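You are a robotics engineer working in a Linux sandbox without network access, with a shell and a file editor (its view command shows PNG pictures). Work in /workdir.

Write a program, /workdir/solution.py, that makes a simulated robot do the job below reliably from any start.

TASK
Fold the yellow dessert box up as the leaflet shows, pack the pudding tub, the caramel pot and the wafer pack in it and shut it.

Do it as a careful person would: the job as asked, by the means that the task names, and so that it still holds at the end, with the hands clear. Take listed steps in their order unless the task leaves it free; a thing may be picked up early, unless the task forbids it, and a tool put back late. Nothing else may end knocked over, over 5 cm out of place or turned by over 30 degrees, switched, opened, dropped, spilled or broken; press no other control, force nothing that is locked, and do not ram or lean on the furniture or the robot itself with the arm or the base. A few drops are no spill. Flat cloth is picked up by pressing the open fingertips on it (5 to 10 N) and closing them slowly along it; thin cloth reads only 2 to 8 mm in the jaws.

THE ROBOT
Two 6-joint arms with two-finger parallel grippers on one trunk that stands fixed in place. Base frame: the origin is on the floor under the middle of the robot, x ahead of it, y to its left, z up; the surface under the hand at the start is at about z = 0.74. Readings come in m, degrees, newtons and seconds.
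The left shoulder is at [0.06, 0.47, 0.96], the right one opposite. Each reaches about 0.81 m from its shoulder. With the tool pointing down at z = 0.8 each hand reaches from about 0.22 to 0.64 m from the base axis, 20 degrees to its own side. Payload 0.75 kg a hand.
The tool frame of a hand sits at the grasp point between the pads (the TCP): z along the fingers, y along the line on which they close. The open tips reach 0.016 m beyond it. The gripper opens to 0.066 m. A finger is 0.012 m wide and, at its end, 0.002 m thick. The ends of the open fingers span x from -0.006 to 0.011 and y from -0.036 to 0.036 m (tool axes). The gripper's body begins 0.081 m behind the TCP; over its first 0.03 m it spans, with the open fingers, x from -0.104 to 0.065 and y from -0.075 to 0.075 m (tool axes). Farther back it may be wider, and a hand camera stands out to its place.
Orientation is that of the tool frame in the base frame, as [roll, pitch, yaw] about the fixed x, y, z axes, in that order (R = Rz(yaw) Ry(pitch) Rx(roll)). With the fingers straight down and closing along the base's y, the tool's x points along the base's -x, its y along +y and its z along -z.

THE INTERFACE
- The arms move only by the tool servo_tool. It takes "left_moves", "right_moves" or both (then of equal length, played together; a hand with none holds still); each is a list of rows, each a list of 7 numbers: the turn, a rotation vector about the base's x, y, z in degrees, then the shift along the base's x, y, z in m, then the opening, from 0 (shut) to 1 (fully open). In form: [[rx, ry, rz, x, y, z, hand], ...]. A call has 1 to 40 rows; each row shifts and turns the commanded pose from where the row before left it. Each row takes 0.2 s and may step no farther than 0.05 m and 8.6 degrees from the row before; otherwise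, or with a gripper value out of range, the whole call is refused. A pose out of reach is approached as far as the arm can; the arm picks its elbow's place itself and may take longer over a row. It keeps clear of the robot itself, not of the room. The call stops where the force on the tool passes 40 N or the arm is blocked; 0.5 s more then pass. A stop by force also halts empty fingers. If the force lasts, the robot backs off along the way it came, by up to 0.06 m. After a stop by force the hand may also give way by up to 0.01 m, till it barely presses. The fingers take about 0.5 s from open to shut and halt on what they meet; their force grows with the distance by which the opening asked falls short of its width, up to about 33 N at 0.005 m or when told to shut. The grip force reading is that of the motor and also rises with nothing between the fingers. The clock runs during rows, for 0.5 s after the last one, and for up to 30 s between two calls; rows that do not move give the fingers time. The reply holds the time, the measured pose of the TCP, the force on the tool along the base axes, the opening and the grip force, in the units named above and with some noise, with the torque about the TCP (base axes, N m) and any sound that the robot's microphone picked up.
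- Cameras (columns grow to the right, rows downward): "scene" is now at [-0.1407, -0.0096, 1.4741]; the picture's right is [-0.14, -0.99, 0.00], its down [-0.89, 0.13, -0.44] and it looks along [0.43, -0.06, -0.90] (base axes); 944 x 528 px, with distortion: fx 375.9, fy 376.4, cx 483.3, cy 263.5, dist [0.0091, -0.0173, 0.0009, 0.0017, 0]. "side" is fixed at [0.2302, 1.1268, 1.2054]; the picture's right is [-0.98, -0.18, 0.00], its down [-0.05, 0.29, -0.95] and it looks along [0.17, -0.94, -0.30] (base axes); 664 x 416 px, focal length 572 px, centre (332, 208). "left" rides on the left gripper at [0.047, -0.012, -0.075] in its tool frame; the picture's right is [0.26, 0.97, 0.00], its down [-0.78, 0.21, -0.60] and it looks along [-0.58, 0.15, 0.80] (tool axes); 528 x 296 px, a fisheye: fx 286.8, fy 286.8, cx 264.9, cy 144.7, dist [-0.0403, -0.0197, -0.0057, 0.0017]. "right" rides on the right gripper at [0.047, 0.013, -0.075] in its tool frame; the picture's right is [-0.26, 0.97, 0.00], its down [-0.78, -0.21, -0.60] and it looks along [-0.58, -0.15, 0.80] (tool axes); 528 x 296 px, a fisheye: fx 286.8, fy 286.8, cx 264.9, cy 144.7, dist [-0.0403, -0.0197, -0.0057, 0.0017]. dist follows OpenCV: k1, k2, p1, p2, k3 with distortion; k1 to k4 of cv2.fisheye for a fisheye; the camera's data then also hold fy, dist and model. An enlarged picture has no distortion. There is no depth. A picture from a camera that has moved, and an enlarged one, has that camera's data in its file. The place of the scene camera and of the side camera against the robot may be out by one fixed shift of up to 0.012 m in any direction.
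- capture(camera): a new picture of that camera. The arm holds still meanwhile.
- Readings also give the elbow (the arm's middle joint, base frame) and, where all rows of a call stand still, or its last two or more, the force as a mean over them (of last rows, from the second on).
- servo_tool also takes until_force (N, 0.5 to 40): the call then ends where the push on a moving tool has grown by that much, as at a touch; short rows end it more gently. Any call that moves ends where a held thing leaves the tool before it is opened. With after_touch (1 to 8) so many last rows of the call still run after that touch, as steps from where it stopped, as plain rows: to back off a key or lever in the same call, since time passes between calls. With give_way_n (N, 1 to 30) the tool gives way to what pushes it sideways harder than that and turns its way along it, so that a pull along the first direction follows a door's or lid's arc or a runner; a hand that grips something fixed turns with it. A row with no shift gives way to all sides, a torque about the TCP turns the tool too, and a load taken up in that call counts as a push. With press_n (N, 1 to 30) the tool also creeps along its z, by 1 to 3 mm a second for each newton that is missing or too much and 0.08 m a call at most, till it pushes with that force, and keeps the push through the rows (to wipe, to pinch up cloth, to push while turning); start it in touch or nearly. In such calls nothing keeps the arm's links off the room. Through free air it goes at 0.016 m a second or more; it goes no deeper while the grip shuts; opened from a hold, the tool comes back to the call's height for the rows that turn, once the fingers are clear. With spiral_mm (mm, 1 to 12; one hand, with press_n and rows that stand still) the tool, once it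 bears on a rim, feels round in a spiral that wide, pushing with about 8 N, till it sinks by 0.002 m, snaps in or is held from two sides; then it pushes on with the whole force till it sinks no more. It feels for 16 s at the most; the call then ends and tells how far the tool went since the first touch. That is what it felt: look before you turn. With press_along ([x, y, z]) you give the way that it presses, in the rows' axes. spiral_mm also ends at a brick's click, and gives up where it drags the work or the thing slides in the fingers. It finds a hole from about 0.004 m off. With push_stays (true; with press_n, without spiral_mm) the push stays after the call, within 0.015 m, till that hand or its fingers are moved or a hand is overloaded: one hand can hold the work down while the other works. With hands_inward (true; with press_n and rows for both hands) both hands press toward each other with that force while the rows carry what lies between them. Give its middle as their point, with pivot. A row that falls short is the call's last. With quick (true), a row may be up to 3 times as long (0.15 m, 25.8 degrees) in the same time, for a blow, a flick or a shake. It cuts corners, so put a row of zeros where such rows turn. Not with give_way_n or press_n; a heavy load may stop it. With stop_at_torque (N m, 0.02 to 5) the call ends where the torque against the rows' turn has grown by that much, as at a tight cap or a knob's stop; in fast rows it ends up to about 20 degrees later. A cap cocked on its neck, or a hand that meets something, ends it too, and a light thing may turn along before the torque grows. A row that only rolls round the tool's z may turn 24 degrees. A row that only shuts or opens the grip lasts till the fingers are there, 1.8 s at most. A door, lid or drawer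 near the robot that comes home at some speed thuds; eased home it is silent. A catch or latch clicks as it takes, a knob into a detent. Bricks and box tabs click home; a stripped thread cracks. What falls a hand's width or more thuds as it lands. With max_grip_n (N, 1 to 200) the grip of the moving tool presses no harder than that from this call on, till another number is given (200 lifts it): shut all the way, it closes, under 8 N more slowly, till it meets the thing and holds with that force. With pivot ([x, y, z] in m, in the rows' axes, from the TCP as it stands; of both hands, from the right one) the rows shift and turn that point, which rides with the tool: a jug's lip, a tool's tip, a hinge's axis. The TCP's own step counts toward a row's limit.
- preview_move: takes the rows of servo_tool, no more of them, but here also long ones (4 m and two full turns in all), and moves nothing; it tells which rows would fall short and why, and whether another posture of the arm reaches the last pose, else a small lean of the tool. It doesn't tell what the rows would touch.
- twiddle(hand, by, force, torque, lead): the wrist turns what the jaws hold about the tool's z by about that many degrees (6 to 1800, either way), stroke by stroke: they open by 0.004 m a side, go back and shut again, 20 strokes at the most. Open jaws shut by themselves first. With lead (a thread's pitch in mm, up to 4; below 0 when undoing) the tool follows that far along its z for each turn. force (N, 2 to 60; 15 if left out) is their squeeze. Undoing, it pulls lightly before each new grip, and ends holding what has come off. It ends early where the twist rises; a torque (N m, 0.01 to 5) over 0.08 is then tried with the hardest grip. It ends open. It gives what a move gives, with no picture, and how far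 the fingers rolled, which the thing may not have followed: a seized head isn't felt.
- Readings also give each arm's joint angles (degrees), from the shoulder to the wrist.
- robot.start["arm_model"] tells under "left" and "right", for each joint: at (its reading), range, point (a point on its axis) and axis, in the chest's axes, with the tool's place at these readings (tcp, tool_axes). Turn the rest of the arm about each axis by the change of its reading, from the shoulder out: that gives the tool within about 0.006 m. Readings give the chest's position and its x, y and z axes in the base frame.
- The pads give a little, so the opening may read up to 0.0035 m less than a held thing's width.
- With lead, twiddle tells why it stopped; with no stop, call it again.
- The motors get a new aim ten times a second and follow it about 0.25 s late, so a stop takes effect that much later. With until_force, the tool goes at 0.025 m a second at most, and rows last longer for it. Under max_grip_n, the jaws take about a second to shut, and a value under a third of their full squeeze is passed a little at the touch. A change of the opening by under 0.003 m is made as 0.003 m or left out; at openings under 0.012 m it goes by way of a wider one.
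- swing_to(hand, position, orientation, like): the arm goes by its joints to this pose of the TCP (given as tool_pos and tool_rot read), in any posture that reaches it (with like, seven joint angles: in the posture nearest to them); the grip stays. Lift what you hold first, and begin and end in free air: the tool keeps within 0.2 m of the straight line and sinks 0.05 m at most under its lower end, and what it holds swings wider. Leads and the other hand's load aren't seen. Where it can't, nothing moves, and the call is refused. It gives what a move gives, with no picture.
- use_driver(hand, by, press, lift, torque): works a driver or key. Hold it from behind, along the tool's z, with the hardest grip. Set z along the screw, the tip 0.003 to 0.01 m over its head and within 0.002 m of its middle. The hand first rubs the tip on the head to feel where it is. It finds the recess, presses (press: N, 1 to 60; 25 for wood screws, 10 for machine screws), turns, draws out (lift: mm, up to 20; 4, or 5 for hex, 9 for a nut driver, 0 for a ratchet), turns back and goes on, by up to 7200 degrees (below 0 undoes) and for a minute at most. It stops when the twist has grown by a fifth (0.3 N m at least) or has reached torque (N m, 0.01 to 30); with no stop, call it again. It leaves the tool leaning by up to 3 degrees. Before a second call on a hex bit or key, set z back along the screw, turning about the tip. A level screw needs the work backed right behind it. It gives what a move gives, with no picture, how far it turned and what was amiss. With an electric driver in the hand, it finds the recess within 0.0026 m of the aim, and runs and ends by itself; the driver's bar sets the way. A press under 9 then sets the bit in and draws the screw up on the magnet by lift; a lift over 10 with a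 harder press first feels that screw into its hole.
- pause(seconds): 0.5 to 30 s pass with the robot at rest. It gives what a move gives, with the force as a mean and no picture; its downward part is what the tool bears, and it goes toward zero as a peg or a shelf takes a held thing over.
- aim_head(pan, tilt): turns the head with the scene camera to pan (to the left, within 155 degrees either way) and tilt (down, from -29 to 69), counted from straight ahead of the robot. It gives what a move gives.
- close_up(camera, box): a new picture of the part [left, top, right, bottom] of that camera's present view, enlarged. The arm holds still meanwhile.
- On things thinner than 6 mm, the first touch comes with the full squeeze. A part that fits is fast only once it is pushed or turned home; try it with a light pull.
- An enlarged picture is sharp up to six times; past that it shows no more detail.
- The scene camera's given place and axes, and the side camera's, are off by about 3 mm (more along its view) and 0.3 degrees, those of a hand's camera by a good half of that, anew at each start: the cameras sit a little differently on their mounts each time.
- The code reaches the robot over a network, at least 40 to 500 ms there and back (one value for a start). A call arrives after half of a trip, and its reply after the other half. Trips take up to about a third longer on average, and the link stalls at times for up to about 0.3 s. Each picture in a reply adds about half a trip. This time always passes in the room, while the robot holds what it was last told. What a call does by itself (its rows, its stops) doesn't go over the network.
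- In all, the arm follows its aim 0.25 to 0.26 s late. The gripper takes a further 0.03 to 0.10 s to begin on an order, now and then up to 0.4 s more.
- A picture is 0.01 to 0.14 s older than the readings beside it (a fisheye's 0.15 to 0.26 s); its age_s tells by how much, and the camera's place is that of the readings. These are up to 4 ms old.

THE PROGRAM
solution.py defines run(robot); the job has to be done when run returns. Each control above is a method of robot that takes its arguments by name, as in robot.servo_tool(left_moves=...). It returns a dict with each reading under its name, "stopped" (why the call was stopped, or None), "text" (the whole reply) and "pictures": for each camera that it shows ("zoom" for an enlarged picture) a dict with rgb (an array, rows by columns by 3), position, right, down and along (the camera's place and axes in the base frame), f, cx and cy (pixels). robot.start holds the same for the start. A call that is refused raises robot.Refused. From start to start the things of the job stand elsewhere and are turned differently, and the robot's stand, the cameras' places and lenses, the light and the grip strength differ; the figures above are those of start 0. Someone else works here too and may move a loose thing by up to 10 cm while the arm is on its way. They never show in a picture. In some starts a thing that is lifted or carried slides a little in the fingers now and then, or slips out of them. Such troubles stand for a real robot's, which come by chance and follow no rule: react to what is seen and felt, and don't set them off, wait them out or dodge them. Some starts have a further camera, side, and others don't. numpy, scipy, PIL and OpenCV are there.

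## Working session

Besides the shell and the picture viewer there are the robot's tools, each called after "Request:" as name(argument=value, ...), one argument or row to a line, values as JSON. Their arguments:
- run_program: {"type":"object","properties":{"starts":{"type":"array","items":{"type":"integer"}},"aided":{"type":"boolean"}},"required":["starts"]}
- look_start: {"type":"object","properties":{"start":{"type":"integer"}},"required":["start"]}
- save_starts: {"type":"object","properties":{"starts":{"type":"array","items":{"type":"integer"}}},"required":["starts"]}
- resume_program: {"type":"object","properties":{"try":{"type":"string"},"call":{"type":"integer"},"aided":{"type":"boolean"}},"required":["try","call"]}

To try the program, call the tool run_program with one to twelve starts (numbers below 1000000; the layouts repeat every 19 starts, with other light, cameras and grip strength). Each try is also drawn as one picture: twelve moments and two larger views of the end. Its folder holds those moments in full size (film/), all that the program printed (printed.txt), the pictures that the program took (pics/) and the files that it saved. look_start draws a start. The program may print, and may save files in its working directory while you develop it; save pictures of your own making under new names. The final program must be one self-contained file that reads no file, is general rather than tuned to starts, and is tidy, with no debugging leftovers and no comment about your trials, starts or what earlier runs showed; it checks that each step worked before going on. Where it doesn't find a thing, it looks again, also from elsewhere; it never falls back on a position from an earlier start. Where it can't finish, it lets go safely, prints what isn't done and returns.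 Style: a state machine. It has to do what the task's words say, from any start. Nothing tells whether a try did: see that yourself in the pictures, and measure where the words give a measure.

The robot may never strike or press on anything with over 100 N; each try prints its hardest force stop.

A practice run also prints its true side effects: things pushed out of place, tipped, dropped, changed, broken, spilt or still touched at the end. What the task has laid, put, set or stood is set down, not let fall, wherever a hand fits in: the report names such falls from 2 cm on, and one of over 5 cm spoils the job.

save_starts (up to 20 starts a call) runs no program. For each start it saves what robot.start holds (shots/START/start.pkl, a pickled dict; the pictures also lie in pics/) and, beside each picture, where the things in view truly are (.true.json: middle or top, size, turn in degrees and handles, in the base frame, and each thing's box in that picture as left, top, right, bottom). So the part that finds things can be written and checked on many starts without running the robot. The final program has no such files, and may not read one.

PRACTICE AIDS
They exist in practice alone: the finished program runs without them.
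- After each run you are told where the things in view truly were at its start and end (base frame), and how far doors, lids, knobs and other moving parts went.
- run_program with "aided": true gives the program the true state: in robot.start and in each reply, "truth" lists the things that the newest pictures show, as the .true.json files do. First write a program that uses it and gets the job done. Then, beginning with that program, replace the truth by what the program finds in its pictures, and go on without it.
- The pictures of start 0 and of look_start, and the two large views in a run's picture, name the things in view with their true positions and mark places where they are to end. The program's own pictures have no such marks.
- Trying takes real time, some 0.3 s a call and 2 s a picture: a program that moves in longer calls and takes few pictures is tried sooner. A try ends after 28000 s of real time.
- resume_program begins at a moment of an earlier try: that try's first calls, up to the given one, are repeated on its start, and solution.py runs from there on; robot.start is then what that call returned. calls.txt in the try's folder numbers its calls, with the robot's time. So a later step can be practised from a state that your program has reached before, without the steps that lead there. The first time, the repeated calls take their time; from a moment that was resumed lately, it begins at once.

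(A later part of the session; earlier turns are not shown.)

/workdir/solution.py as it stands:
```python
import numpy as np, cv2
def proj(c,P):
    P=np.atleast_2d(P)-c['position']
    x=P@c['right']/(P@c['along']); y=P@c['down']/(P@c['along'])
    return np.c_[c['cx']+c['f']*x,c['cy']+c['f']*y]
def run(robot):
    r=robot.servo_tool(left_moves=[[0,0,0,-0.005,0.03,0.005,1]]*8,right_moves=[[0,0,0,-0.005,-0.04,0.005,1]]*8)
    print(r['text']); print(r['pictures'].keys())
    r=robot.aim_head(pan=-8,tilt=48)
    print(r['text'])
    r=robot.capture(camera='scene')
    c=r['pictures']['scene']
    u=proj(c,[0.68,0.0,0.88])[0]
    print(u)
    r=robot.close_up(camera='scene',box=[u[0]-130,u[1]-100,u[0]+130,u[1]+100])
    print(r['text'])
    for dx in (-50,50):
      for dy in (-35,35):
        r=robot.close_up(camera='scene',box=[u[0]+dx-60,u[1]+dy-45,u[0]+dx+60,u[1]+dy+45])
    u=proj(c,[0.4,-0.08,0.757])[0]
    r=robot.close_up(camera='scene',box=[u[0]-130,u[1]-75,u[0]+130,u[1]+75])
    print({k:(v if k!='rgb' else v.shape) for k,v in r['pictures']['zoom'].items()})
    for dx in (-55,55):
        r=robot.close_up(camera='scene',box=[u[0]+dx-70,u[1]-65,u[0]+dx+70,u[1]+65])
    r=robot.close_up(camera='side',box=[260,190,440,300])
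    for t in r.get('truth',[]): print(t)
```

```bash
cd /workdir; ls -R runs | head -80; cat runs/002_start0/calls.txt; head -70 runs/002_start0/printed.txt
```

```text
runs:
002_start0

runs/002_start0:
calls.txt
film
film.png
pics
printed.txt
solution.py

runs/002_start0/film:
00_0s.png
01_0s.png
02_0s.png
03_3s.png
04_3s.png
05_3s.png
06_3s.png
07_3s.png
08_3s.png
09_4s.png
10_4s.png
11_4s.png

runs/002_start0/pics:
000_left.json
000_left.png
000_right.json
000_right.png
000_scene.json
000_scene.png
000_side.json
000_side.png
003_scene.json
003_scene.png
004_zoom.json
004_zoom.png
005_zoom.json
005_zoom.png
006_zoom.json
006_zoom.png
007_zoom.json
007_zoom.png
008_zoom.json
008_zoom.png
009_zoom.json
009_zoom.png
010_zoom.json
010_zoom.png
011_zoom.json
011_zoom.png
012_zoom.json
012_zoom.png
1 2.2 s servo_tool
2 3.4 s aim_head
3 3.5 s capture
4 3.5 s close_up
5 3.6 s close_up
6 3.9 s close_up
7 4.0 s close_up
8 4.1 s close_up
9 4.2 s close_up
10 4.2 s close_up
11 4.3 s close_up
12 4.4 s close_up
time: 2.2
left_tool_pos: [0.3062, 0.4773, 1.0238]
left_tool_rot: [179.9, -0.7, 179.9]
left_contact_force: [7.1, -0.8, 2.2]
left_ft_torque: [-0.05, -0.12, 0.1]
left_opening: 0.066
left_grip_force: 0.1
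left_joint angles: [-1.6, -20.4, 0.0, 117.7, -0.1, 83.4, -1.7]
left_elbow: [0.011, 0.469, 1.262]
right_tool_pos: [0.3006, -0.4074, 1.0575]
right_tool_rot: [-179.9, -0.9, -179.9]
right_contact_force: [5.9, 2.6, 2.9]
right_ft_torque: [0.06, -0.1, -0.1]
right_opening: 0.066
right_grip_force: 0.0
right_joint angles: [14.5, -20.3, 0.0, 111.2, 0.2, 90.0, 14.3]
right_elbow: [0.0139, -0.4817, 1.262]
left joints allow a turn about the tool's z of: [170.0, -170.0]
right joints allow a turn about the tool's z of: [160.0, -180.0]
chest position: [-0.0, -0.0001, 0.9601]
chest axes: [[1.0, 0.0, 0.0], [0.0, 1.0, 0.0], [0.0, 0.0, 1.0]]
head pan, tilt: [-8.2, 64.1]
dict_keys([])
time: 3.4
left_tool_pos: [0.3059, 0.4777, 1.0236]
left_tool_rot: [179.9, -0.8, 179.8]
left_contact_force: [7.3, -1.3, 2.6]
left_ft_torque: [0.03, -0.09, 0.12]
left_opening: 0.066
left_grip_force: 0.0
left_joint angles: [-1.7, -20.4, 0.0, 117.8, -0.1, 83.4, -2.0]
left_elbow: [0.011, 0.469, 1.262]
right_tool_pos: [0.3001, -0.4078, 1.0575]
right_tool_rot: [-179.9, -1.0, -179.8]
right_contact_force: [5.4, 2.8, 1.6]
right_ft_torque: [0.01, -0.12, -0.13]
right_opening: 0.066
right_grip_force: 0.0
right_joint angles: [14.4, -20.3, 0.0, 111.2, 0.2, 90.1, 14.1]
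right_elbow: [0.013, -0.482, 1.2621]
chest position: [-0.0, -0.0001, 0.9601]
chest axes: [[1.0, 0.0, 0.0], [0.0, 1.0, 0.0], [0.0, 0.0, 1.0]]
head pan, tilt: [-8.0, 48.0]
[436.56880577 196.30771233]
2.61 times; it has an f, cx and cy of its own
{'position': array([-0.121 , -0.012 ,  1.4959]), 'right': array([-0.1384, -0.9904,  0.    ]), 'down': array([-0.7362,  0.1029, -0.6689]), 'along': array([ 0.6625, -0.0926, -0.7433]), 'f': 1313.4, 'cx': 479.6, 'cy': 110.8, 'age_s': 0.095, 'rgb': (523, 944, 3)}
{'name': 'yellow dessert box', 'centre': [0.397, -0.026, 0.757], 'size': [0.183, 0.133, 0.003], 'yaw': 180.0, 'tilt': 0, 'foot_top_z': [0.756, 0.759]}
{'name': 'pudding tub', 'centre': [0.434, 0.217, 0.772], 'size': [0.054, 0.054, 0.033], 'yaw': -55.0, 'tilt': 0, 'foot_top_z': [0.756, 0.789]}
{'name': 'yellow dessert box inside', 'top': [0.397, -0.028, 0.759], 'size': [0.156, 0.096], 'yaw': 180.0}
{'name': 'caramel pot', 'centre': [0.306, 0.31, 0.772], 'size': [0.04, 0.04, 0.033], 'yaw': 4.0, 'tilt': 0, 'foot_top_z': [0.756, 0.789]}
{'name': 'wafer pack', 'centre': [0.524, 0.146, 0.772], 'size': [0.07, 0.04, 0.032], 'yaw': -74.0, 'tilt': 0, 'foot_top_z': [0.756, 0.788]}
{'name': 'yellow dessert box lid flap', 'centre': [0.394, -0.283, 0.757], 'handles': [[0.394, -0.296, 0.757]], 'moves': 'turns', 'axis': [-1.0, 0.01, 0.0], 'pivot': [0.395, -0.264, 0.757], 'now': 0.0, 'shut_open': [90.0, 0.0]}
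{'name': 'yellow dessert box right lid wing', 'centre': [0.29, -0.204, 0.757], 'handles': [[0.276, -0.215, 0.757]], 'moves': 'turns', 'axis': [0.01, 1.0, 0.0], 'pivot': [0.308, -0.202, 0.757], 'now': 0.0, 'shut_open': [90.0, 0.0]}
{'name': 'yellow dessert box lid', 'centre': [0.395, -0.202, 0.757], 'moves': 'turns', 'axis': [-1.0, 0.01, 0.0], 'pivot': [0.396, -0.141, 0.757], 'now': 0.0, 'shut_open': [90.0, 0.0]}
{'name': 'yellow dessert box left lid wing', 'centre': [0.5, -0.206, 0.757], 'handles': [[0.514, -0.217, 0.757]], 'moves': 'turns', 'axis': [-0.01, -1.0, 0.0], 'pivot': [0.482, -0.203, 0.757], 'now': 0.0, 'shut_open': [90.0, 0.0]}
{'name': 'yellow dessert box right back ear', 'centre': [0.28, -0.115, 0.757], 'handles': [[0.284, -0.136, 0.757]], 'moves': 'turns', 'axis': [-1.0, 0.01, 0.0], 'pivot': [0.28, -0.088, 0.757], 'now': 0.0, 'shut_open': [90.0, 0.0]}
{'name': 'yellow dessert box back wall', 'centre': [0.396, -0.117, 0.757], 'moves': 'turns', 'axis': [-1.0, 0.01, 0.0], 'pivot': [0.396, -0.093, 0.757], 'now': -0.0, 'shut_open': [90.0, 0.0]}
```

View /workdir/runs/002_start0/pics/004_zoom.png

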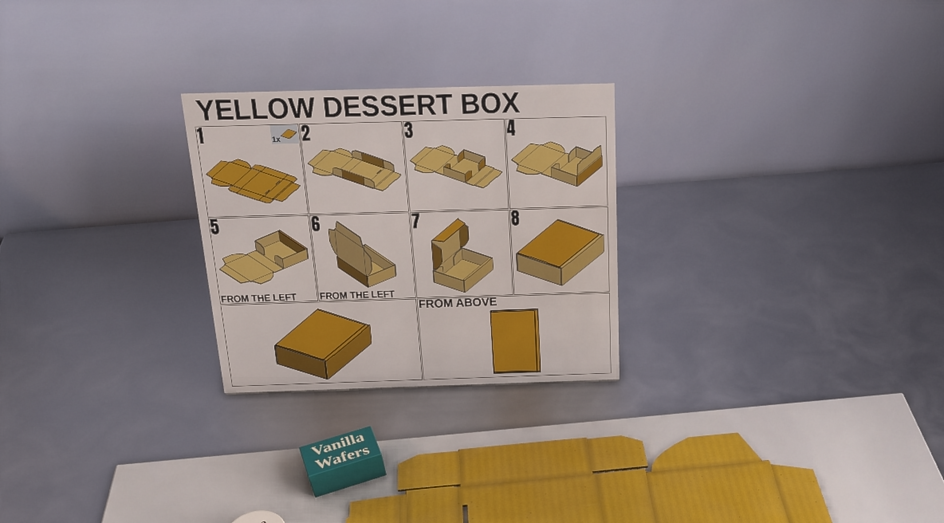

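View /workdir/runs/002_start0/pics/009_zoom.png

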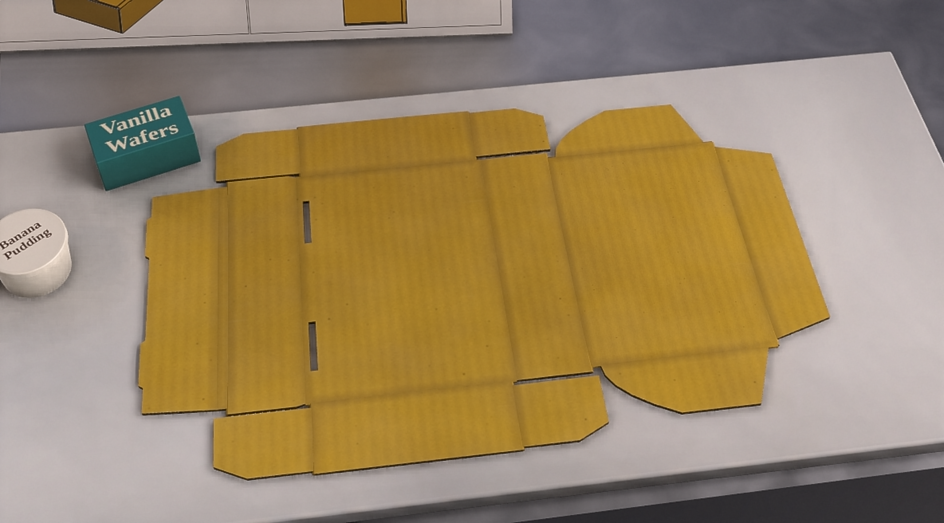

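View /workdir/runs/002_start0/film.png

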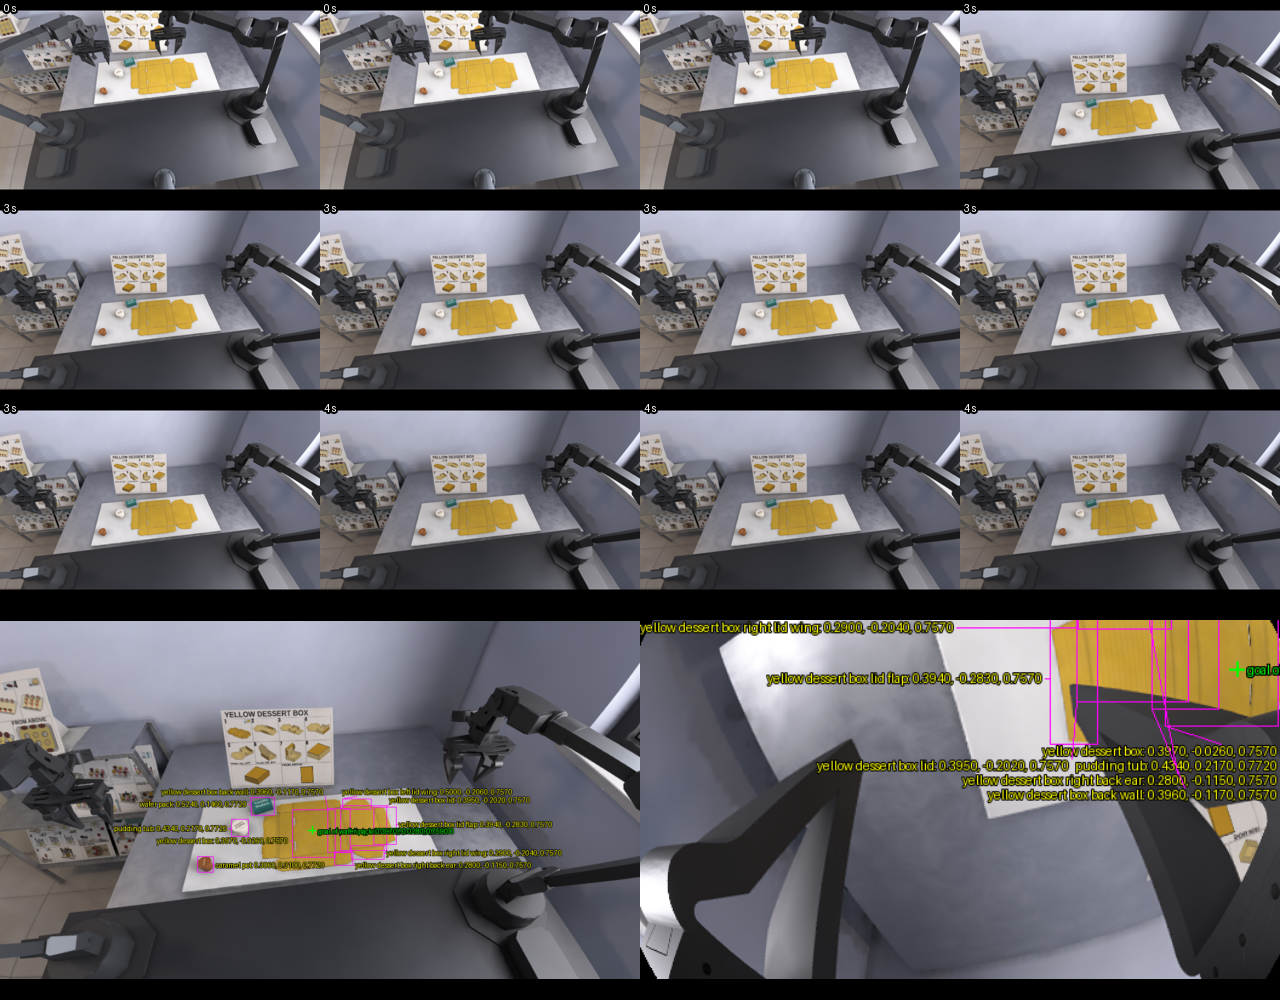

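```bash
cd /workdir; python3 -c "
from PIL import Image
ims=[Image.open(f'runs/002_start0/pics/00{i}_zoom.png') for i in (5,7,6,8)]
print([i.size for i in ims])
w,h=ims[0].size
W=Image.new('RGB',(2*w,2*h))
for i,im in enumerate(ims): W.paste(im,((i%2)*w,(i//2)*h))
W.save('/tmp/l.png')
"
```

```text
[(944, 523), (944, 523), (944, 523), (944, 523)]
```

View /tmp/l.png

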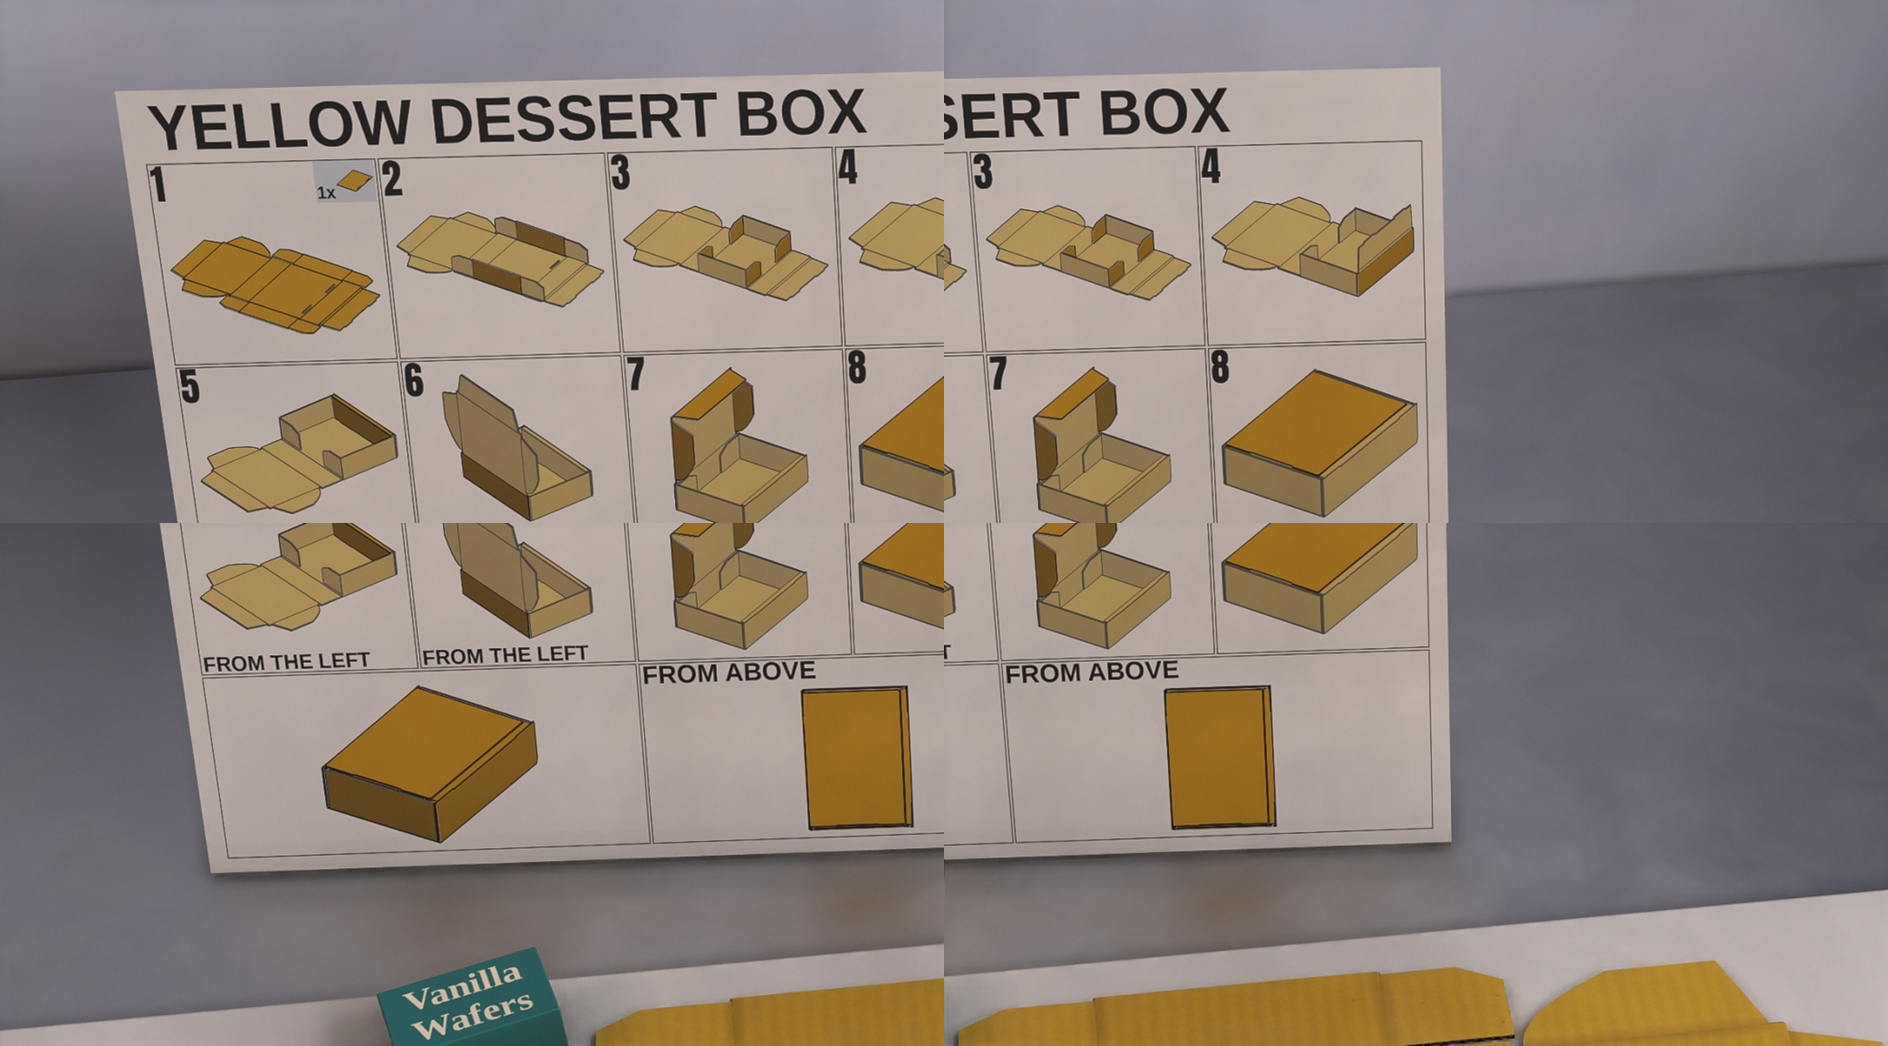

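```bash
mkdir -p /workdir/dev && cd /workdir/dev && cat > lib0.py <<'E'
import numpy as np, cv2, pickle, json
from scipy.spatial.transform import Rotation as Rot
np.set_printoptions(precision=4, suppress=True, linewidth=200)
def rpy(a): return Rot.from_euler('xyz',a,degrees=True).as_matrix()
def rv(v): return Rot.from_rotvec(np.asarray(v,float),degrees=True).as_matrix()
def unit(v):
    v=np.asarray(v,float); return v/np.linalg.norm(v)
def frame(z,y=None,x=None):
    z=unit(z)
    if y is not None:
        y=np.asarray(y,float); y=unit(y-z*(y@z)); x=np.cross(y,z)
    else:
        x=np.asarray(x,float); x=unit(x-z*(x@z)); y=np.cross(z,x)
    return np.c_[x,y,z]
DOWN=frame([0,0,-1],[0,1,0])
def proj(c,P):
    P=np.atleast_2d(P)-c['position']
    x=P@c['right']/(P@c['along']); y=P@c['down']/(P@c['along'])
    return np.c_[c['cx']+c['f']*x,c['cy']+c['f']*y]
class Bot:
    def __init__(s,robot):
        s.r=robot; s.last=robot.start; s.cmd={}; s.g={}; s.cam={}; s.n=0
        for h in ('left','right'):
            s.cmd[h]=s.pose(h); s.g[h]=min(1,s.last[h+'_opening']/0.066)
        s.cam.update(robot.start.get('pictures',{}))
    def pose(s,h): return np.array(s.last[h+'_tool_pos']),rpy(s.last[h+'_tool_rot'])
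    def call(s,name,**k):
        r=getattr(s.r,name)(**k); s.n+=1
        if 'left_tool_pos' in r: s.last=r
        s.cam.update(r.get('pictures') or {})
        return r
    def rows(s,h,wps,step=0.03,astep=8):
        p,R=s.cmd[h]; g=s.g[h]; out=[]
        for w in wps:
            p2=np.asarray(w[0],float) if w[0] is not None else p; R2=w[1] if len(w)>1 and w[1] is not None else R
            if len(w)>2 and w[2] is not None: g=w[2]
            v=Rot.from_matrix(R2@R.T).as_rotvec(degrees=True)
            n=int(max(1,np.ceil(np.linalg.norm(p2-p)/step-1e-6),np.ceil(np.linalg.norm(v)/astep-1e-6)))
            out+= [[*map(float,v/n),*map(float,(p2-p)/n),float(g)]]*n
            p,R=p2,R2
        s.cmd[h]=(p,R); s.g[h]=g
        return out
    def move(s,left=None,right=None,step=0.03,astep=8,wait=0,**k):
        rows={}
        for h,w in (('left',left),('right',right)):
            if w is not None: rows[h]=s.rows(h,w,step,astep)
        n=max(len(v) for v in rows.values())+wait
        for h in rows: rows[h]+= [[0,0,0,0,0,0,float(s.g[h])]]*(n-len(rows[h]))
        for i in range(0,n,40):
            r=s.call('servo_tool',**{h+'_moves':v[i:i+40] for h,v in rows.items()},**k)
            if r['stopped']: print('STOP',r['stopped']); break
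        return r
    def go(s,h,p=None,R=None,g=None,**k): return s.move(**{h:[(p,R,g)]},**k)
    def rep(s,h,tag=''):
        p,R=s.pose(h); pc,Rc=s.cmd[h]
        print(f'[{s.n}]',tag,h,'p',p,'err mm',np.round((p-pc)*1000,1),'rot',np.round(Rot.from_matrix(R@Rc.T).as_rotvec(degrees=True),1),'F',s.last[h+'_contact_force'],'open',s.last[h+'_opening'],s.last[h+'_grip_force'])
    def zoom(s,cam,P,half):
        c=s.cam[cam]; u=proj(c,P)[0]; H,W=c['rgb'].shape[:2]
        k=c['f']*half/((np.asarray(P)-c['position'])@c['along'])
        return s.call('close_up',camera=cam,box=[float(u[0]-k),float(u[1]-k*H/W),float(u[0]+k),float(u[1]+k*H/W)])
def truth(r):
    return {t['name'].replace('yellow dessert box ',''):t for t in r.get('truth',[])}
def show(r):
    T=truth(r)
    b=T.get('yellow dessert box')
    print('   TRUE',(b['centre'],b['yaw'],b['tilt']) if b else '',{k:t['now'] for k,t in T.items() if 'now' in t})
E
cat > mk.sh <<'E'
#!/bin/bash
cat "$@" > /workdir/solution.py
E
chmod +x mk.sh
cat > e1.py <<'E'
def run(robot):
    b=Bot(robot)
    b.move(left=[([0.3,0.4,1.0],DOWN,1)],right=[([0.3,-0.4,1.0],DOWN,1)])
    b.rep('left');b.rep('right')
    for i in range(3):
        b.go('left'); b.rep('left','still')
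    b.call('aim_head',pan=0,tilt=52); b.call('capture',camera='scene')
    b.go('left',[0.35,0.12,0.86]); b.rep('left')
    for d in ([0.002,0,0],)*6+([-0.002,0,0],)*8+([0,0,-0.002],)*6+([0,0,0.002],)*8+([0,0.002,0],)*5+([0,-0.002,0],)*7:
        b.go('left',b.cmd['left'][0]+d); b.rep('left',str(d))
    # finger shape
    b.go('left',[0.33,0.42,0.95],frame([0,0,-1],[-1,0,0]),1); b.rep('left')
    b.zoom('side',b.pose('left')[0]+[0,0,0.05],0.2)
    b.go('left',g=0,wait=4); b.rep('left')
    b.zoom('side',b.pose('left')[0]+[0,0,0.03],0.1)
    b.call('capture',camera='left')
    b.go('left',None,DOWN); b.rep('left')
    b.zoom('side',b.pose('left')[0]+[0,0,0.05],0.2)
    b.zoom('side',b.pose('left')[0]+[0,0,0.03],0.1)
    b.go('left',[0.39,0.05,0.95]); b.go('left',[0.39,0.0,0.80]); b.rep('left')
    r=b.go('left',[0.39,0.0,0.75],until_force=4,step=0.003); b.rep('left'); print(r['text'])
    r=b.zoom('side',[0.39,0,0.77],0.12)
    r=b.zoom('scene',[0.39,0,0.77],0.15)
    r=b.call('capture',camera='left'); show(r)
    for i in range(2):
        b.go('left'); b.rep('left','still')
    for i in range(6):
        b.go('left',b.cmd['left'][0]+[0,0,-0.003]); b.rep('left','down')
    b.go('left',b.cmd['left'][0]+[-0.04,0,0],step=0.005); b.rep('left','slide')
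    r=b.zoom('scene',[0.39,0,0.77],0.3); show(r)
E
./mk.sh lib0.py e1.py
```

```text
(no output)
```

Request:
run_program(
  starts=[0],
  aided=true,
)

```text
start 0: the program ran to its end; ended at 63 s after 71 calls; force stops 0; side effects: gift box is still touched; picture: runs/003_start0/film.png
truly, at the start (base frame, m): yellow dessert box middle [0.397, -0.026, 0.757], turned 180.0 degrees; pudding tub middle [0.434, 0.217, 0.772], turned -55.0 degrees; yellow dessert box inside top [0.397, -0.028, 0.759], turned 180.0 degrees; caramel pot middle [0.306, 0.31, 0.772], turned 4.0 degrees; wafer pack middle [0.524, 0.146, 0.772], turned -74.0 degrees; yellow dessert box back wall middle [0.396, -0.117, 0.757], turned to -0.0 degrees (shut 90.0, open 0.0); yellow dessert box right back ear middle [0.28, -0.115, 0.757], turned to 0.0 degrees (shut 90.0, open 0.0); yellow dessert box inner wall middle [0.398, 0.119, 0.757], turned to 0.0 degrees (shut 90.0, open 0.0); yellow dessert box right side middle [0.281, -0.025, 0.757], turned to 0.0 degrees (shut 90.0, open 0.0); yellow dessert box wall top middle [0.398, 0.092, 0.757], turned to -0.0 degrees (shut 90.0, open 0.0); white prep board middle [0.397, -0.028, 0.748], turned -90.0 degrees; yellow dessert box right lid wing middle [0.29, -0.204, 0.757], turned to 0.0 degrees (shut 90.0, open 0.0); yellow dessert box lid middle [0.395, -0.202, 0.757], turned to 0.0 degrees (shut 90.0, open 0.0); yellow dessert box right front ear middle [0.282, 0.067, 0.757], turned to -0.0 degrees (shut 90.0, open 0.0); yellow dessert box front wall middle [0.397, 0.065, 0.757], turned to -0.0 degrees (shut 90.0, open 0.0); yellow dessert box left back ear middle [0.511, -0.117, 0.757], turned to 0.0 degrees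 (shut 90.0, open 0.0)
truly, at the end (base frame, m): yellow dessert box middle [0.377, -0.021, 0.757], turned -179.0 degrees; pudding tub middle [0.434, 0.217, 0.772], turned -55.0 degrees; yellow dessert box inside top [0.378, -0.023, 0.759], turned -179.0 degrees; caramel pot middle [0.306, 0.31, 0.772], turned 4.0 degrees; wafer pack middle [0.524, 0.146, 0.772], turned -74.0 degrees; white prep board middle [0.397, -0.028, 0.748], turned -90.0 degrees; yellow dessert box front wall middle [0.377, 0.07, 0.758], turned to 0.0 degrees (shut 90.0, open 0.0); yellow dessert box wall top middle [0.376, 0.097, 0.758], turned to -0.0 degrees (shut 90.0, open 0.0); yellow dessert box right side middle [0.262, -0.022, 0.758], turned to 0.0 degrees (shut 90.0, open 0.0); yellow dessert box back wall middle [0.378, -0.112, 0.757], turned to 0.0 degrees (shut 90.0, open 0.0); yellow dessert box inner wall middle [0.376, 0.124, 0.758], turned to -0.0 degrees (shut 90.0, open 0.0); yellow dessert box left side middle [0.493, -0.02, 0.758], turned to 0.0 degrees (shut 90.0, open 0.0); yellow dessert box right front ear middle [0.261, 0.071, 0.758], turned to 0.0 degrees (shut 90.0, open 0.0); yellow dessert box left front ear middle [0.492, 0.073, 0.758], turned to 0.0 degrees (shut 90.0, open 0.0); yellow dessert box right back ear middle [0.263, -0.112, 0.758], turned to 0.0 degrees (shut 90.0, open 0.0); yellow dessert box left back ear middle [0.494, -0.11, 0.758], turned to 0.0 degrees (shut 90.0, open 0.0)
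truly, parts that move: yellow dessert box back wall turns from 90 (shut) to 0 (open) degrees: -0 at the start, -0 to -0 on the way, 0 at the end; yellow dessert box right back ear turns from 90 (shut) to 0 (open) degrees: 0 at the start, 0 to 0 on the way, 0 at the end; yellow dessert box inner wall turns from 90 (shut) to 0 (open) degrees: 0 at the start, 0 to 0 on the way, -0 at the end; yellow dessert box right side turns from 90 (shut) to 0 (open) degrees: 0 at the start, 0 to 0 on the way, 0 at the end; yellow dessert box wall top turns from 90 (shut) to 0 (open) degrees: -0 at the start, -0 to -0 on the way, -0 at the end; yellow dessert box right lid wing turns from 90 (shut) to 0 (open) degrees: 0 at the start, 0 to 0 on the way, 0 at the end; yellow dessert box lid turns from 90 (shut) to 0 (open) degrees: 0 at the start, 0 to 0 on the way, 0 at the end; yellow dessert box right front ear turns from 90 (shut) to 0 (open) degrees: -0 at the start, -0 to -0 on the way, 0 at the end
7, 0.7757]
left_tool_rot: [-180.0, 0.4, 179.9]
left_contact_force: [5.6, -8.9, -2.5]
left_ft_torque: [0.01, -0.03, -0.01]
left_opening: 0.0
left_grip_force: 23.3
left_joint angles: [54.9, 58.7, 0.0, 48.7, -0.3, 72.4, 54.8]
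left_elbow: [0.2249, 0.2351, 1.0649]
right_tool_pos: [0.298, -0.4002, 1.0074]
right_tool_rot: [179.2, -0.2, 179.7]
right_contact_force: [1.2, 0.7, 1.0]
right_ft_torque: [-0.03, 0.1, -0.03]
right_opening: 0.066
right_grip_force: 0.0
right_joint angles: [15.6, -20.0, 0.0, 120.6, 0.9, 79.4, 15.7]
right_elbow: [0.0151, -0.483, 1.2621]
left joints allow a turn about the tool's z of: [230.0, -120.0]
chest position: [-0.0, -0.0001, 0.9601]
chest axes: [[1.0, 0.0, 0.0], [0.0, 1.0, 0.0], [0.0, 0.0, 1.0]]
head pan, tilt: [-0.1, 51.9]
stopped in row 10 (left hand): the force on the tool changed by as much as was asked; the commanded pose now lies on the row's line, as far along as the tool got
   TRUE ([0.397, -0.026, 0.757], 180.0, 0) {'front wall': -0.0, 'wall top': -0.0, 'right side': 0.0, 'back wall': -0.0, 'inner wall': 0.0, 'left side': 0.0, 'right front ear': -0.0, 'left front ear': -0.0, 'right back ear': 0.0, 'left back ear': 0.0}
[62] still left p [0.391  0.0007 0.7757] err mm [ 1.   0.7 25.7] rot [-0.  -0.4 -0.1] F [5.0, -7.8, -1.9] open 0.0 22.8
[63] still left p [0.391  0.0008 0.7757] err mm [ 1.   0.8 25.7] rot [-0.  -0.4 -0.1] F [5.2, -7.6, -0.7] open 0.0 23.1
[64] down left p [0.3913 0.0004 0.7756] err mm [ 1.3  0.4 28.6] rot [-0.1 -0.5 -0.1] F [4.8, -6.2, -0.3] open 0.0 22.4
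[65] down left p [ 0.392  -0.0004  0.7753] err mm [ 2.  -0.4 31.3] rot [-0.4 -0.7 -0.1] F [5.2, -6.0, 1.1] open 0.0 23.5
[66] down left p [ 0.3924 -0.0009  0.7747] err mm [ 2.4 -0.9 33.7] rot [-0.6 -0.8 -0.1] F [3.9, -5.3, 2.4] open 0.0 22.9
[67] down left p [ 0.3928 -0.0015  0.7743] err mm [ 2.8 -1.5 36.3] rot [-0.8 -1.  -0.1] F [1.3, -2.9, 3.8] open 0.0 22.5
[68] down left p [ 0.3929 -0.0019  0.7735] err mm [ 2.9 -1.9 38.5] rot [-0.9 -1.  -0.1] F [1.3, -2.1, 7.1] open 0.0 23.3
[69] down left p [ 0.393  -0.0019  0.7735] err mm [ 3.  -1.9 41.5] rot [-0.9 -1.  -0.1] F [-8.5, 11.8, 9.2] open 0.0 22.5
[70] slide left p [0.3727 0.004  0.7736] err mm [22.7  4.  41.6] rot [-1.6 -2.   1.2] F [11.7, -9.9, 7.8] open 0.0 22.7
   TRUE ([0.377, -0.021, 0.757], -179.0, 0) {'front wall': 0.0, 'wall top': -0.0, 'right side': 0.0, 'back wall': 0.0, 'inner wall': -0.0, 'left side': 0.0, 'right front ear': 0.0, 'left front ear': 0.0, 'right back ear': 0.0, 'left back ear': 0.0}
```

```bash
cd /workdir; d=$(ls -d runs/* | tail -1); cat $d/printed.txt | cut -c1-220; ls $d/pics | grep png
```

```text
[1]  left p [0.3021 0.3986 1.0032] err mm [ 2.1 -1.4  3.2] rot [-0.6  0.2 -0.2] F [6.3, -3.6, 2.3] open 0.066 0.1
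[1]  right p [ 0.3003 -0.3991  1.008 ] err mm [0.3 0.9 8. ] rot [ 0.8  0.1 -0.3] F [6.0, 3.0, 1.7] open 0.066 0.0
[2] still left p [0.302  0.3986 1.0031] err mm [ 2.  -1.4  3.1] rot [-0.6  0.2 -0.2] F [7.2, -2.9, 2.7] open 0.066 0.0
[3] still left p [0.302  0.3987 1.003 ] err mm [ 2.  -1.3  3. ] rot [-0.6  0.2 -0.2] F [7.0, -2.9, 1.7] open 0.066 0.0
[4] still left p [0.3019 0.3987 1.0029] err mm [ 1.9 -1.3  2.9] rot [-0.6  0.2 -0.2] F [6.3, -2.9, 2.1] open 0.066 0.1
[7]  left p [0.3477 0.1243 0.8585] err mm [-2.3  4.3 -1.5] rot [0.2 0.1 0.1] F [-6.1, 8.5, 0.7] open 0.066 0.0
[8] [0.002, 0, 0] left p [0.3489 0.1225 0.8585] err mm [-3.1  2.5 -1.5] rot [0.2 0.  0.1] F [-7.2, 7.7, 0.9] open 0.066 0.0
[9] [0.002, 0, 0] left p [0.3504 0.1214 0.8583] err mm [-3.6  1.4 -1.7] rot [0.2 0.  0.1] F [-9.0, 8.2, 0.2] open 0.066 0.0
[10] [0.002, 0, 0] left p [0.3509 0.1209 0.8591] err mm [-5.1  0.9 -0.9] rot [0.2 0.  0.1] F [-7.4, 7.9, 0.6] open 0.066 0.0
[11] [0.002, 0, 0] left p [0.3528 0.1214 0.8587] err mm [-5.2  1.4 -1.3] rot [0.2 0.  0.1] F [-7.9, 8.3, 0.2] open 0.066 0.1
[12] [0.002, 0, 0] left p [0.3543 0.1206 0.8583] err mm [-5.7  0.6 -1.7] rot [0.2 0.  0. ] F [-7.6, 7.1, 0.4] open 0.066 0.0
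[13] [0.002, 0, 0] left p [0.3561 0.1211 0.8581] err mm [-5.9  1.1 -1.9] rot [0.2 0.  0. ] F [-8.5, 8.3, 0.4] open 0.066 0.0
[14] [-0.002, 0, 0] left p [0.357  0.1209 0.8586] err mm [-3.   0.9 -1.4] rot [0.2 0.  0. ] F [-2.0, 0.9, 0.9] open 0.066 0.1
[15] [-0.002, 0, 0] left p [0.3573 0.1205 0.8586] err mm [-0.7  0.5 -1.4] rot [ 0.1 -0.1  0. ] F [2.5, -2.1, 1.1] open 0.066 0.0
[16] [-0.002, 0, 0] left p [0.3573 0.1205 0.8585] err mm [ 1.3  0.5 -1.5] rot [ 0.1 -0.1  0. ] F [4.3, -3.0, 1.2] open 0.066 0.1
[17] [-0.002, 0, 0] left p [0.3554 0.1214 0.8564] err mm [ 1.4  1.4 -3.6] rot [0.2 0.  0.2] F [5.8, -5.9, 0.5] open 0.066 0.0
[18] [-0.002, 0, 0] left p [0.3541 0.1213 0.8555] err mm [ 2.1  1.3 -4.5] rot [0.3 0.1 0.2] F [6.3, -6.3, -0.8] open 0.066 0.1
[19] [-0.002, 0, 0] left p [0.3516 0.1219 0.8535] err mm [ 1.6  1.9 -6.5] rot [0.5 0.3 0.2] F [8.4, -7.8, -1.5] open 0.066 0.2
[20] [-0.002, 0, 0] left p [0.3483 0.1225 0.8519] err mm [ 0.3  2.5 -8.1] rot [0.7 0.4 0.2] F [8.8, -8.4, -1.4] open 0.066 0.1
[21] [-0.002, 0, 0] left p [0.3464 0.1223 0.8524] err mm [ 0.4  2.3 -7.6] rot [0.7 0.4 0.2] F [9.7, -9.2, -3.1] open 0.066 0.1
[22] [0, 0, -0.002] left p [0.3468 0.1215 0.8522] err mm [ 0.8  1.5 -5.8] rot [0.5 0.2 0.2] F [6.8, -7.6, -1.0] open 0.066 0.0
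[23] [0, 0, -0.002] left p [0.347  0.1212 0.8517] err mm [ 1.   1.2 -4.3] rot [0.3 0.1 0.2] F [5.8, -6.4, 0.3] open 0.066 0.2
[24] [0, 0, -0.002] left p [0.3468 0.1214 0.8508] err mm [ 0.8  1.4 -3.2] rot [0.2 0.  0.2] F [6.0, -6.1, -0.2] open 0.066 0.0
[25] [0, 0, -0.002] left p [0.3463 0.1219 0.8491] err mm [ 0.3  1.9 -2.9] rot [0.2 0.  0.2] F [5.2, -4.5, 0.5] open 0.066 0.1
[26] [0, 0, -0.002] left p [0.3469 0.1213 0.8492] err mm [ 0.9  1.3 -0.8] rot [ 0.  -0.2  0.2] F [2.8, -3.9, 1.4] open 0.066 0.0
[27] [0, 0, -0.002] left p [0.3471 0.1206 0.8489] err mm [1.1 0.6 0.9] rot [-0.2 -0.3  0.2] F [2.1, -1.7, 2.4] open 0.066 0.1
[28] [0, 0, 0.002] left p [0.3468 0.1208 0.8488] err mm [ 0.8  0.8 -1.2] rot [-0.1 -0.3  0.2] F [2.4, -0.9, 0.6] open 0.066 0.1
[29] [0, 0, 0.002] left p [0.3461 0.1217 0.8489] err mm [ 0.1  1.7 -3.1] rot [ 0.1 -0.1  0.2] F [1.6, 0.3, 0.5] open 0.066 0.0
[30] [0, 0, 0.002] left p [0.3458 0.1224 0.8488] err mm [-0.2  2.4 -5.2] rot [0.3 0.1 0.2] F [2.3, -1.7, -1.9] open 0.066 0.1
[31] [0, 0, 0.002] left p [0.3451 0.123  0.8491] err mm [-0.9  3.  -6.9] rot [0.5 0.2 0.2] F [1.4, -1.1, -1.6] open 0.066 0.1
[32] [0, 0, 0.002] left p [0.3442 0.124  0.8492] err mm [-1.8  4.  -8.8] rot [0.8 0.5 0.2] F [0.6, -0.7, -2.9] open 0.066 0.1
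[33] [0, 0, 0.002] left p [0.3434 0.1248 0.8494] err mm [ -2.6   4.8 -10.6] rot [1.1 0.7 0.2] F [-1.9, 2.2, -4.0] open 0.066 0.1
[34] [0, 0, 0.002] left p [0.3435 0.1249 0.85  ] err mm [ -2.5   4.9 -12. ] rot [1.2 0.8 0.2] F [-0.9, 2.6, -4.4] open 0.066 0.0
[35] [0, 0, 0.002] left p [0.3434 0.1249 0.8516] err mm [ -2.6   4.9 -12.4] rot [1.3 0.8 0.2] F [-1.0, 1.6, -5.9] open 0.066 0.1
[36] [0, 0.002, 0] left p [0.3436 0.1245 0.8541] err mm [-2.4  2.5 -9.9] rot [1.  0.6 0.2] F [3.4, -4.9, -5.2] open 0.066 0.0
[37] [0, 0.002, 0] left p [0.3443 0.1239 0.8565] err mm [-1.7 -0.1 -7.5] rot [0.7 0.3 0.2] F [7.0, -10.3, -2.9] open 0.066 0.1
[38] [0, 0.002, 0] left p [0.3429 0.1252 0.8569] err mm [-3.1 -0.8 -7.1] rot [ 0.7  0.3 -0. ] F [5.7, -10.2, -2.3] open 0.066 0.1
[39] [0, 0.002, 0] left p [0.3434 0.1269 0.8569] err mm [-2.6 -1.1 -7.1] rot [0.7 0.3 0.1] F [6.9, -9.4, -2.7] open 0.066 0.0
[40] [0, 0.002, 0] left p [0.3439 0.1287 0.8573] err mm [-2.1 -1.3 -6.7] rot [0.7 0.3 0.1] F [7.6, -10.5, -2.3] open 0.066 0.1
[41] [0, -0.002, 0] left p [0.3439 0.1288 0.8574] err mm [-2.1  0.8 -6.6] rot [0.7 0.3 0.1] F [4.2, -5.8, -2.7] open 0.066 0.1
[42] [0, -0.002, 0] left p [0.3438 0.129  0.8575] err mm [-2.2  3.  -6.5] rot [0.7 0.4 0.1] F [0.5, -0.4, -2.3] open 0.066 0.0
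[43] [0, -0.002, 0] left p [0.3444 0.1283 0.8581] err mm [-1.6  4.3 -5.9] rot [0.6 0.3 0.1] F [-3.9, 5.8, -2.2] open 0.066 0.1
[44] [0, -0.002, 0] left p [0.3444 0.128  0.8591] err mm [-1.6  6.  -4.9] rot [0.6 0.3 0.2] F [-4.2, 6.2, -1.6] open 0.066 0.1
[45] [0, -0.002, 0] left p [0.3454 0.1257 0.8614] err mm [-0.6  5.7 -2.6] rot [0.4 0.2 0.2] F [-5.5, 7.6, -1.5] open 0.066 0.2
[46] [0, -0.002, 0] left p [0.3444 0.1233 0.8633] err mm [-1.6  5.3 -0.7] rot [0.4 0.1 0.2] F [-5.5, 8.1, -1.1] open 0.066 0.1
[47] [0, -0.002, 0] left p [0.3448 0.1218 0.8631] err mm [-1.2  5.8 -0.9] rot [0.3 0.  0.2] F [-5.6, 8.3, -0.3] open 0.066 0.1
[48]  left p [0.3293 0.4161 0.954 ] err mm [-0.7 -3.9  4. ] rot [ 1.2  0.4 -0.8] F [7.4, -1.6, 0.0] open 0.066 0.1
[50]  left p [0.3289 0.4171 0.9541] err mm [-1.1 -2.9  4.1] rot [ 1.2  0.3 -0.3] F [6.3, -1.1, 0.1] open 0.0 23.1
[53]  left p [0.3305 0.4166 0.9521] err mm [ 0.5 -3.4  2.1] rot [-0.6 -0.1  0.2] F [5.6, -2.3, 1.7] open 0.0 23.1
[57]  left p [0.3882 0.005  0.7955] err mm [-1.8  5.  -4.5] rot [ 0.8  0.1 -0.1] F [-10.9, 15.1, 1.5] open 0.0 22.9
STOP stopped in row 10 (left hand): the force on the tool changed by as much as was asked; the commanded pose now lies on the row's line, as far along as the tool got
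[58]  left p [0.3911 0.0007 0.7757] err mm [ 1.1  0.7 25.7] rot [-0.  -0.4 -0.1] F [5.6, -8.9, -2.5] open 0.0 23.3
time: 54.6
left_tool_pos: [0.3911, 0.0007, 0.7757]
left_tool_rot: [-180.0, 0.4, 179.9]
left_contact_force: [5.6, -8.9, -2.5]
left_ft_torque: [0.01, -0.03, -0.01]
left_opening: 0.0
left_grip_force: 23.3
left_joint angles: [54.9, 58.7, 0.0, 48.7, -0.3, 72.4, 54.8]
left_elbow: [0.2249, 0.2351, 1.0649]
right_tool_pos: [0.298, -0.4002, 1.0074]
right_tool_rot: [179.2, -0.2, 179.7]
right_contact_force: [1.2, 0.7, 1.0]
right_ft_torque: [-0.03, 0.1, -0.03]
right_opening: 0.066
right_grip_force: 0.0
right_joint angles: [15.6, -20.0, 0.0, 120.6, 0.9, 79.4, 15.7]
right_elbow: [0.0151, -0.483, 1.2621]
left joints allow a turn about the tool's z of: [230.0, -120.0]
chest position: [-0.0, -0.0001, 0.9601]
chest axes: [[1.0, 0.0, 0.0], [0.0, 1.0, 0.0], [0.0, 0.0, 1.0]]
head pan, tilt: [-0.1, 51.9]
stopped in row 10 (left hand): the force on the tool changed by as much as was asked; the commanded pose now lies on the row's line, as far along as the tool got
   TRUE ([0.397, -0.026, 0.757], 180.0, 0) {'front wall': -0.0, 'wall top': -0.0, 'right side': 0.0, 'back wall': -0.0, 'inner wall': 0.0, 'left side': 0.0, 'right front ear': -0.0, 'left front ear': -0.0, 'right back ea
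[62] still left p [0.391  0.0007 0.7757] err mm [ 1.   0.7 25.7] rot [-0.  -0.4 -0.1] F [5.0, -7.8, -1.9] open 0.0 22.8
[63] still left p [0.391  0.0008 0.7757] err mm [ 1.   0.8 25.7] rot [-0.  -0.4 -0.1] F [5.2, -7.6, -0.7] open 0.0 23.1
[64] down left p [0.3913 0.0004 0.7756] err mm [ 1.3  0.4 28.6] rot [-0.1 -0.5 -0.1] F [4.8, -6.2, -0.3] open 0.0 22.4
[65] down left p [ 0.392  -0.0004  0.7753] err mm [ 2.  -0.4 31.3] rot [-0.4 -0.7 -0.1] F [5.2, -6.0, 1.1] open 0.0 23.5
[66] down left p [ 0.3924 -0.0009  0.7747] err mm [ 2.4 -0.9 33.7] rot [-0.6 -0.8 -0.1] F [3.9, -5.3, 2.4] open 0.0 22.9
[67] down left p [ 0.3928 -0.0015  0.7743] err mm [ 2.8 -1.5 36.3] rot [-0.8 -1.  -0.1] F [1.3, -2.9, 3.8] open 0.0 22.5
[68] down left p [ 0.3929 -0.0019  0.7735] err mm [ 2.9 -1.9 38.5] rot [-0.9 -1.  -0.1] F [1.3, -2.1, 7.1] open 0.0 23.3
[69] down left p [ 0.393  -0.0019  0.7735] err mm [ 3.  -1.9 41.5] rot [-0.9 -1.  -0.1] F [-8.5, 11.8, 9.2] open 0.0 22.5
[70] slide left p [0.3727 0.004  0.7736] err mm [22.7  4.  41.6] rot [-1.6 -2.   1.2] F [11.7, -9.9, 7.8] open 0.0 22.7
   TRUE ([0.377, -0.021, 0.757], -179.0, 0) {'front wall': 0.0, 'wall top': -0.0, 'right side': 0.0, 'back wall': 0.0, 'inner wall': -0.0, 'left side': 0.0, 'right front ear': 0.0, 'left front ear': 0.0, 'right back ear'
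000_left.png
000_right.png
000_scene.png
000_side.png
007_scene.png
056_zoom.png
059_zoom.png
060_left.png
062_zoom.png
063_zoom.png
068_zoom.png
069_zoom.png
070_left.png
082_zoom.png
```

```bash
cd /workdir; cat > dev/mont.py <<'E'
import sys,glob
from PIL import Image, ImageDraw
# usage: mont.py cols width files...
cols=int(sys.argv[1]); w=int(sys.argv[2]); fs=sys.argv[3:]
ims=[Image.open(f).convert('RGB') for f in fs]
h=max(int(i.size[1]*w/i.size[0]) for i in ims)
W=Image.new('RGB',(cols*w,h*((len(ims)+cols-1)//cols)))
for k,(im,f) in enumerate(zip(ims,fs)):
    im=im.resize((w,int(im.size[1]*w/im.size[0])),Image.LANCZOS)
    ImageDraw.Draw(im).text((3,3),f.split('/')[-1][:-4],fill=(255,0,0))
    W.paste(im,((k%cols)*w,(k//cols)*h))
W.save('/tmp/m.png')
E
cd runs/003_start0/pics; python3 /workdir/dev/mont.py 3 600 056_zoom.png 059_zoom.png 060_left.png 062_zoom.png 063_zoom.png 068_zoom.png 069_zoom.png 070_left.png 082_zoom.png; tail -22 ../calls.txt | tr '\n' ';'
```

```text
50 43.8 s servo_tool;51 43.9 s close_up;52 43.9 s capture;53 46.9 s servo_tool;54 47.0 s close_up;55 47.0 s close_up;56 50.2 s servo_tool;57 52.0 s servo_tool;58 54.6 s servo_tool;59 54.6 s close_up;60 54.7 s close_up;61 54.8 s capture;62 55.6 s servo_tool;63 56.3 s servo_tool;64 57.1 s servo_tool;65 57.8 s servo_tool;66 58.5 s servo_tool;67 59.3 s servo_tool;68 60.0 s servo_tool;69 60.8 s servo_tool;70 62.9 s servo_tool;71 63.0 s close_up;
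```

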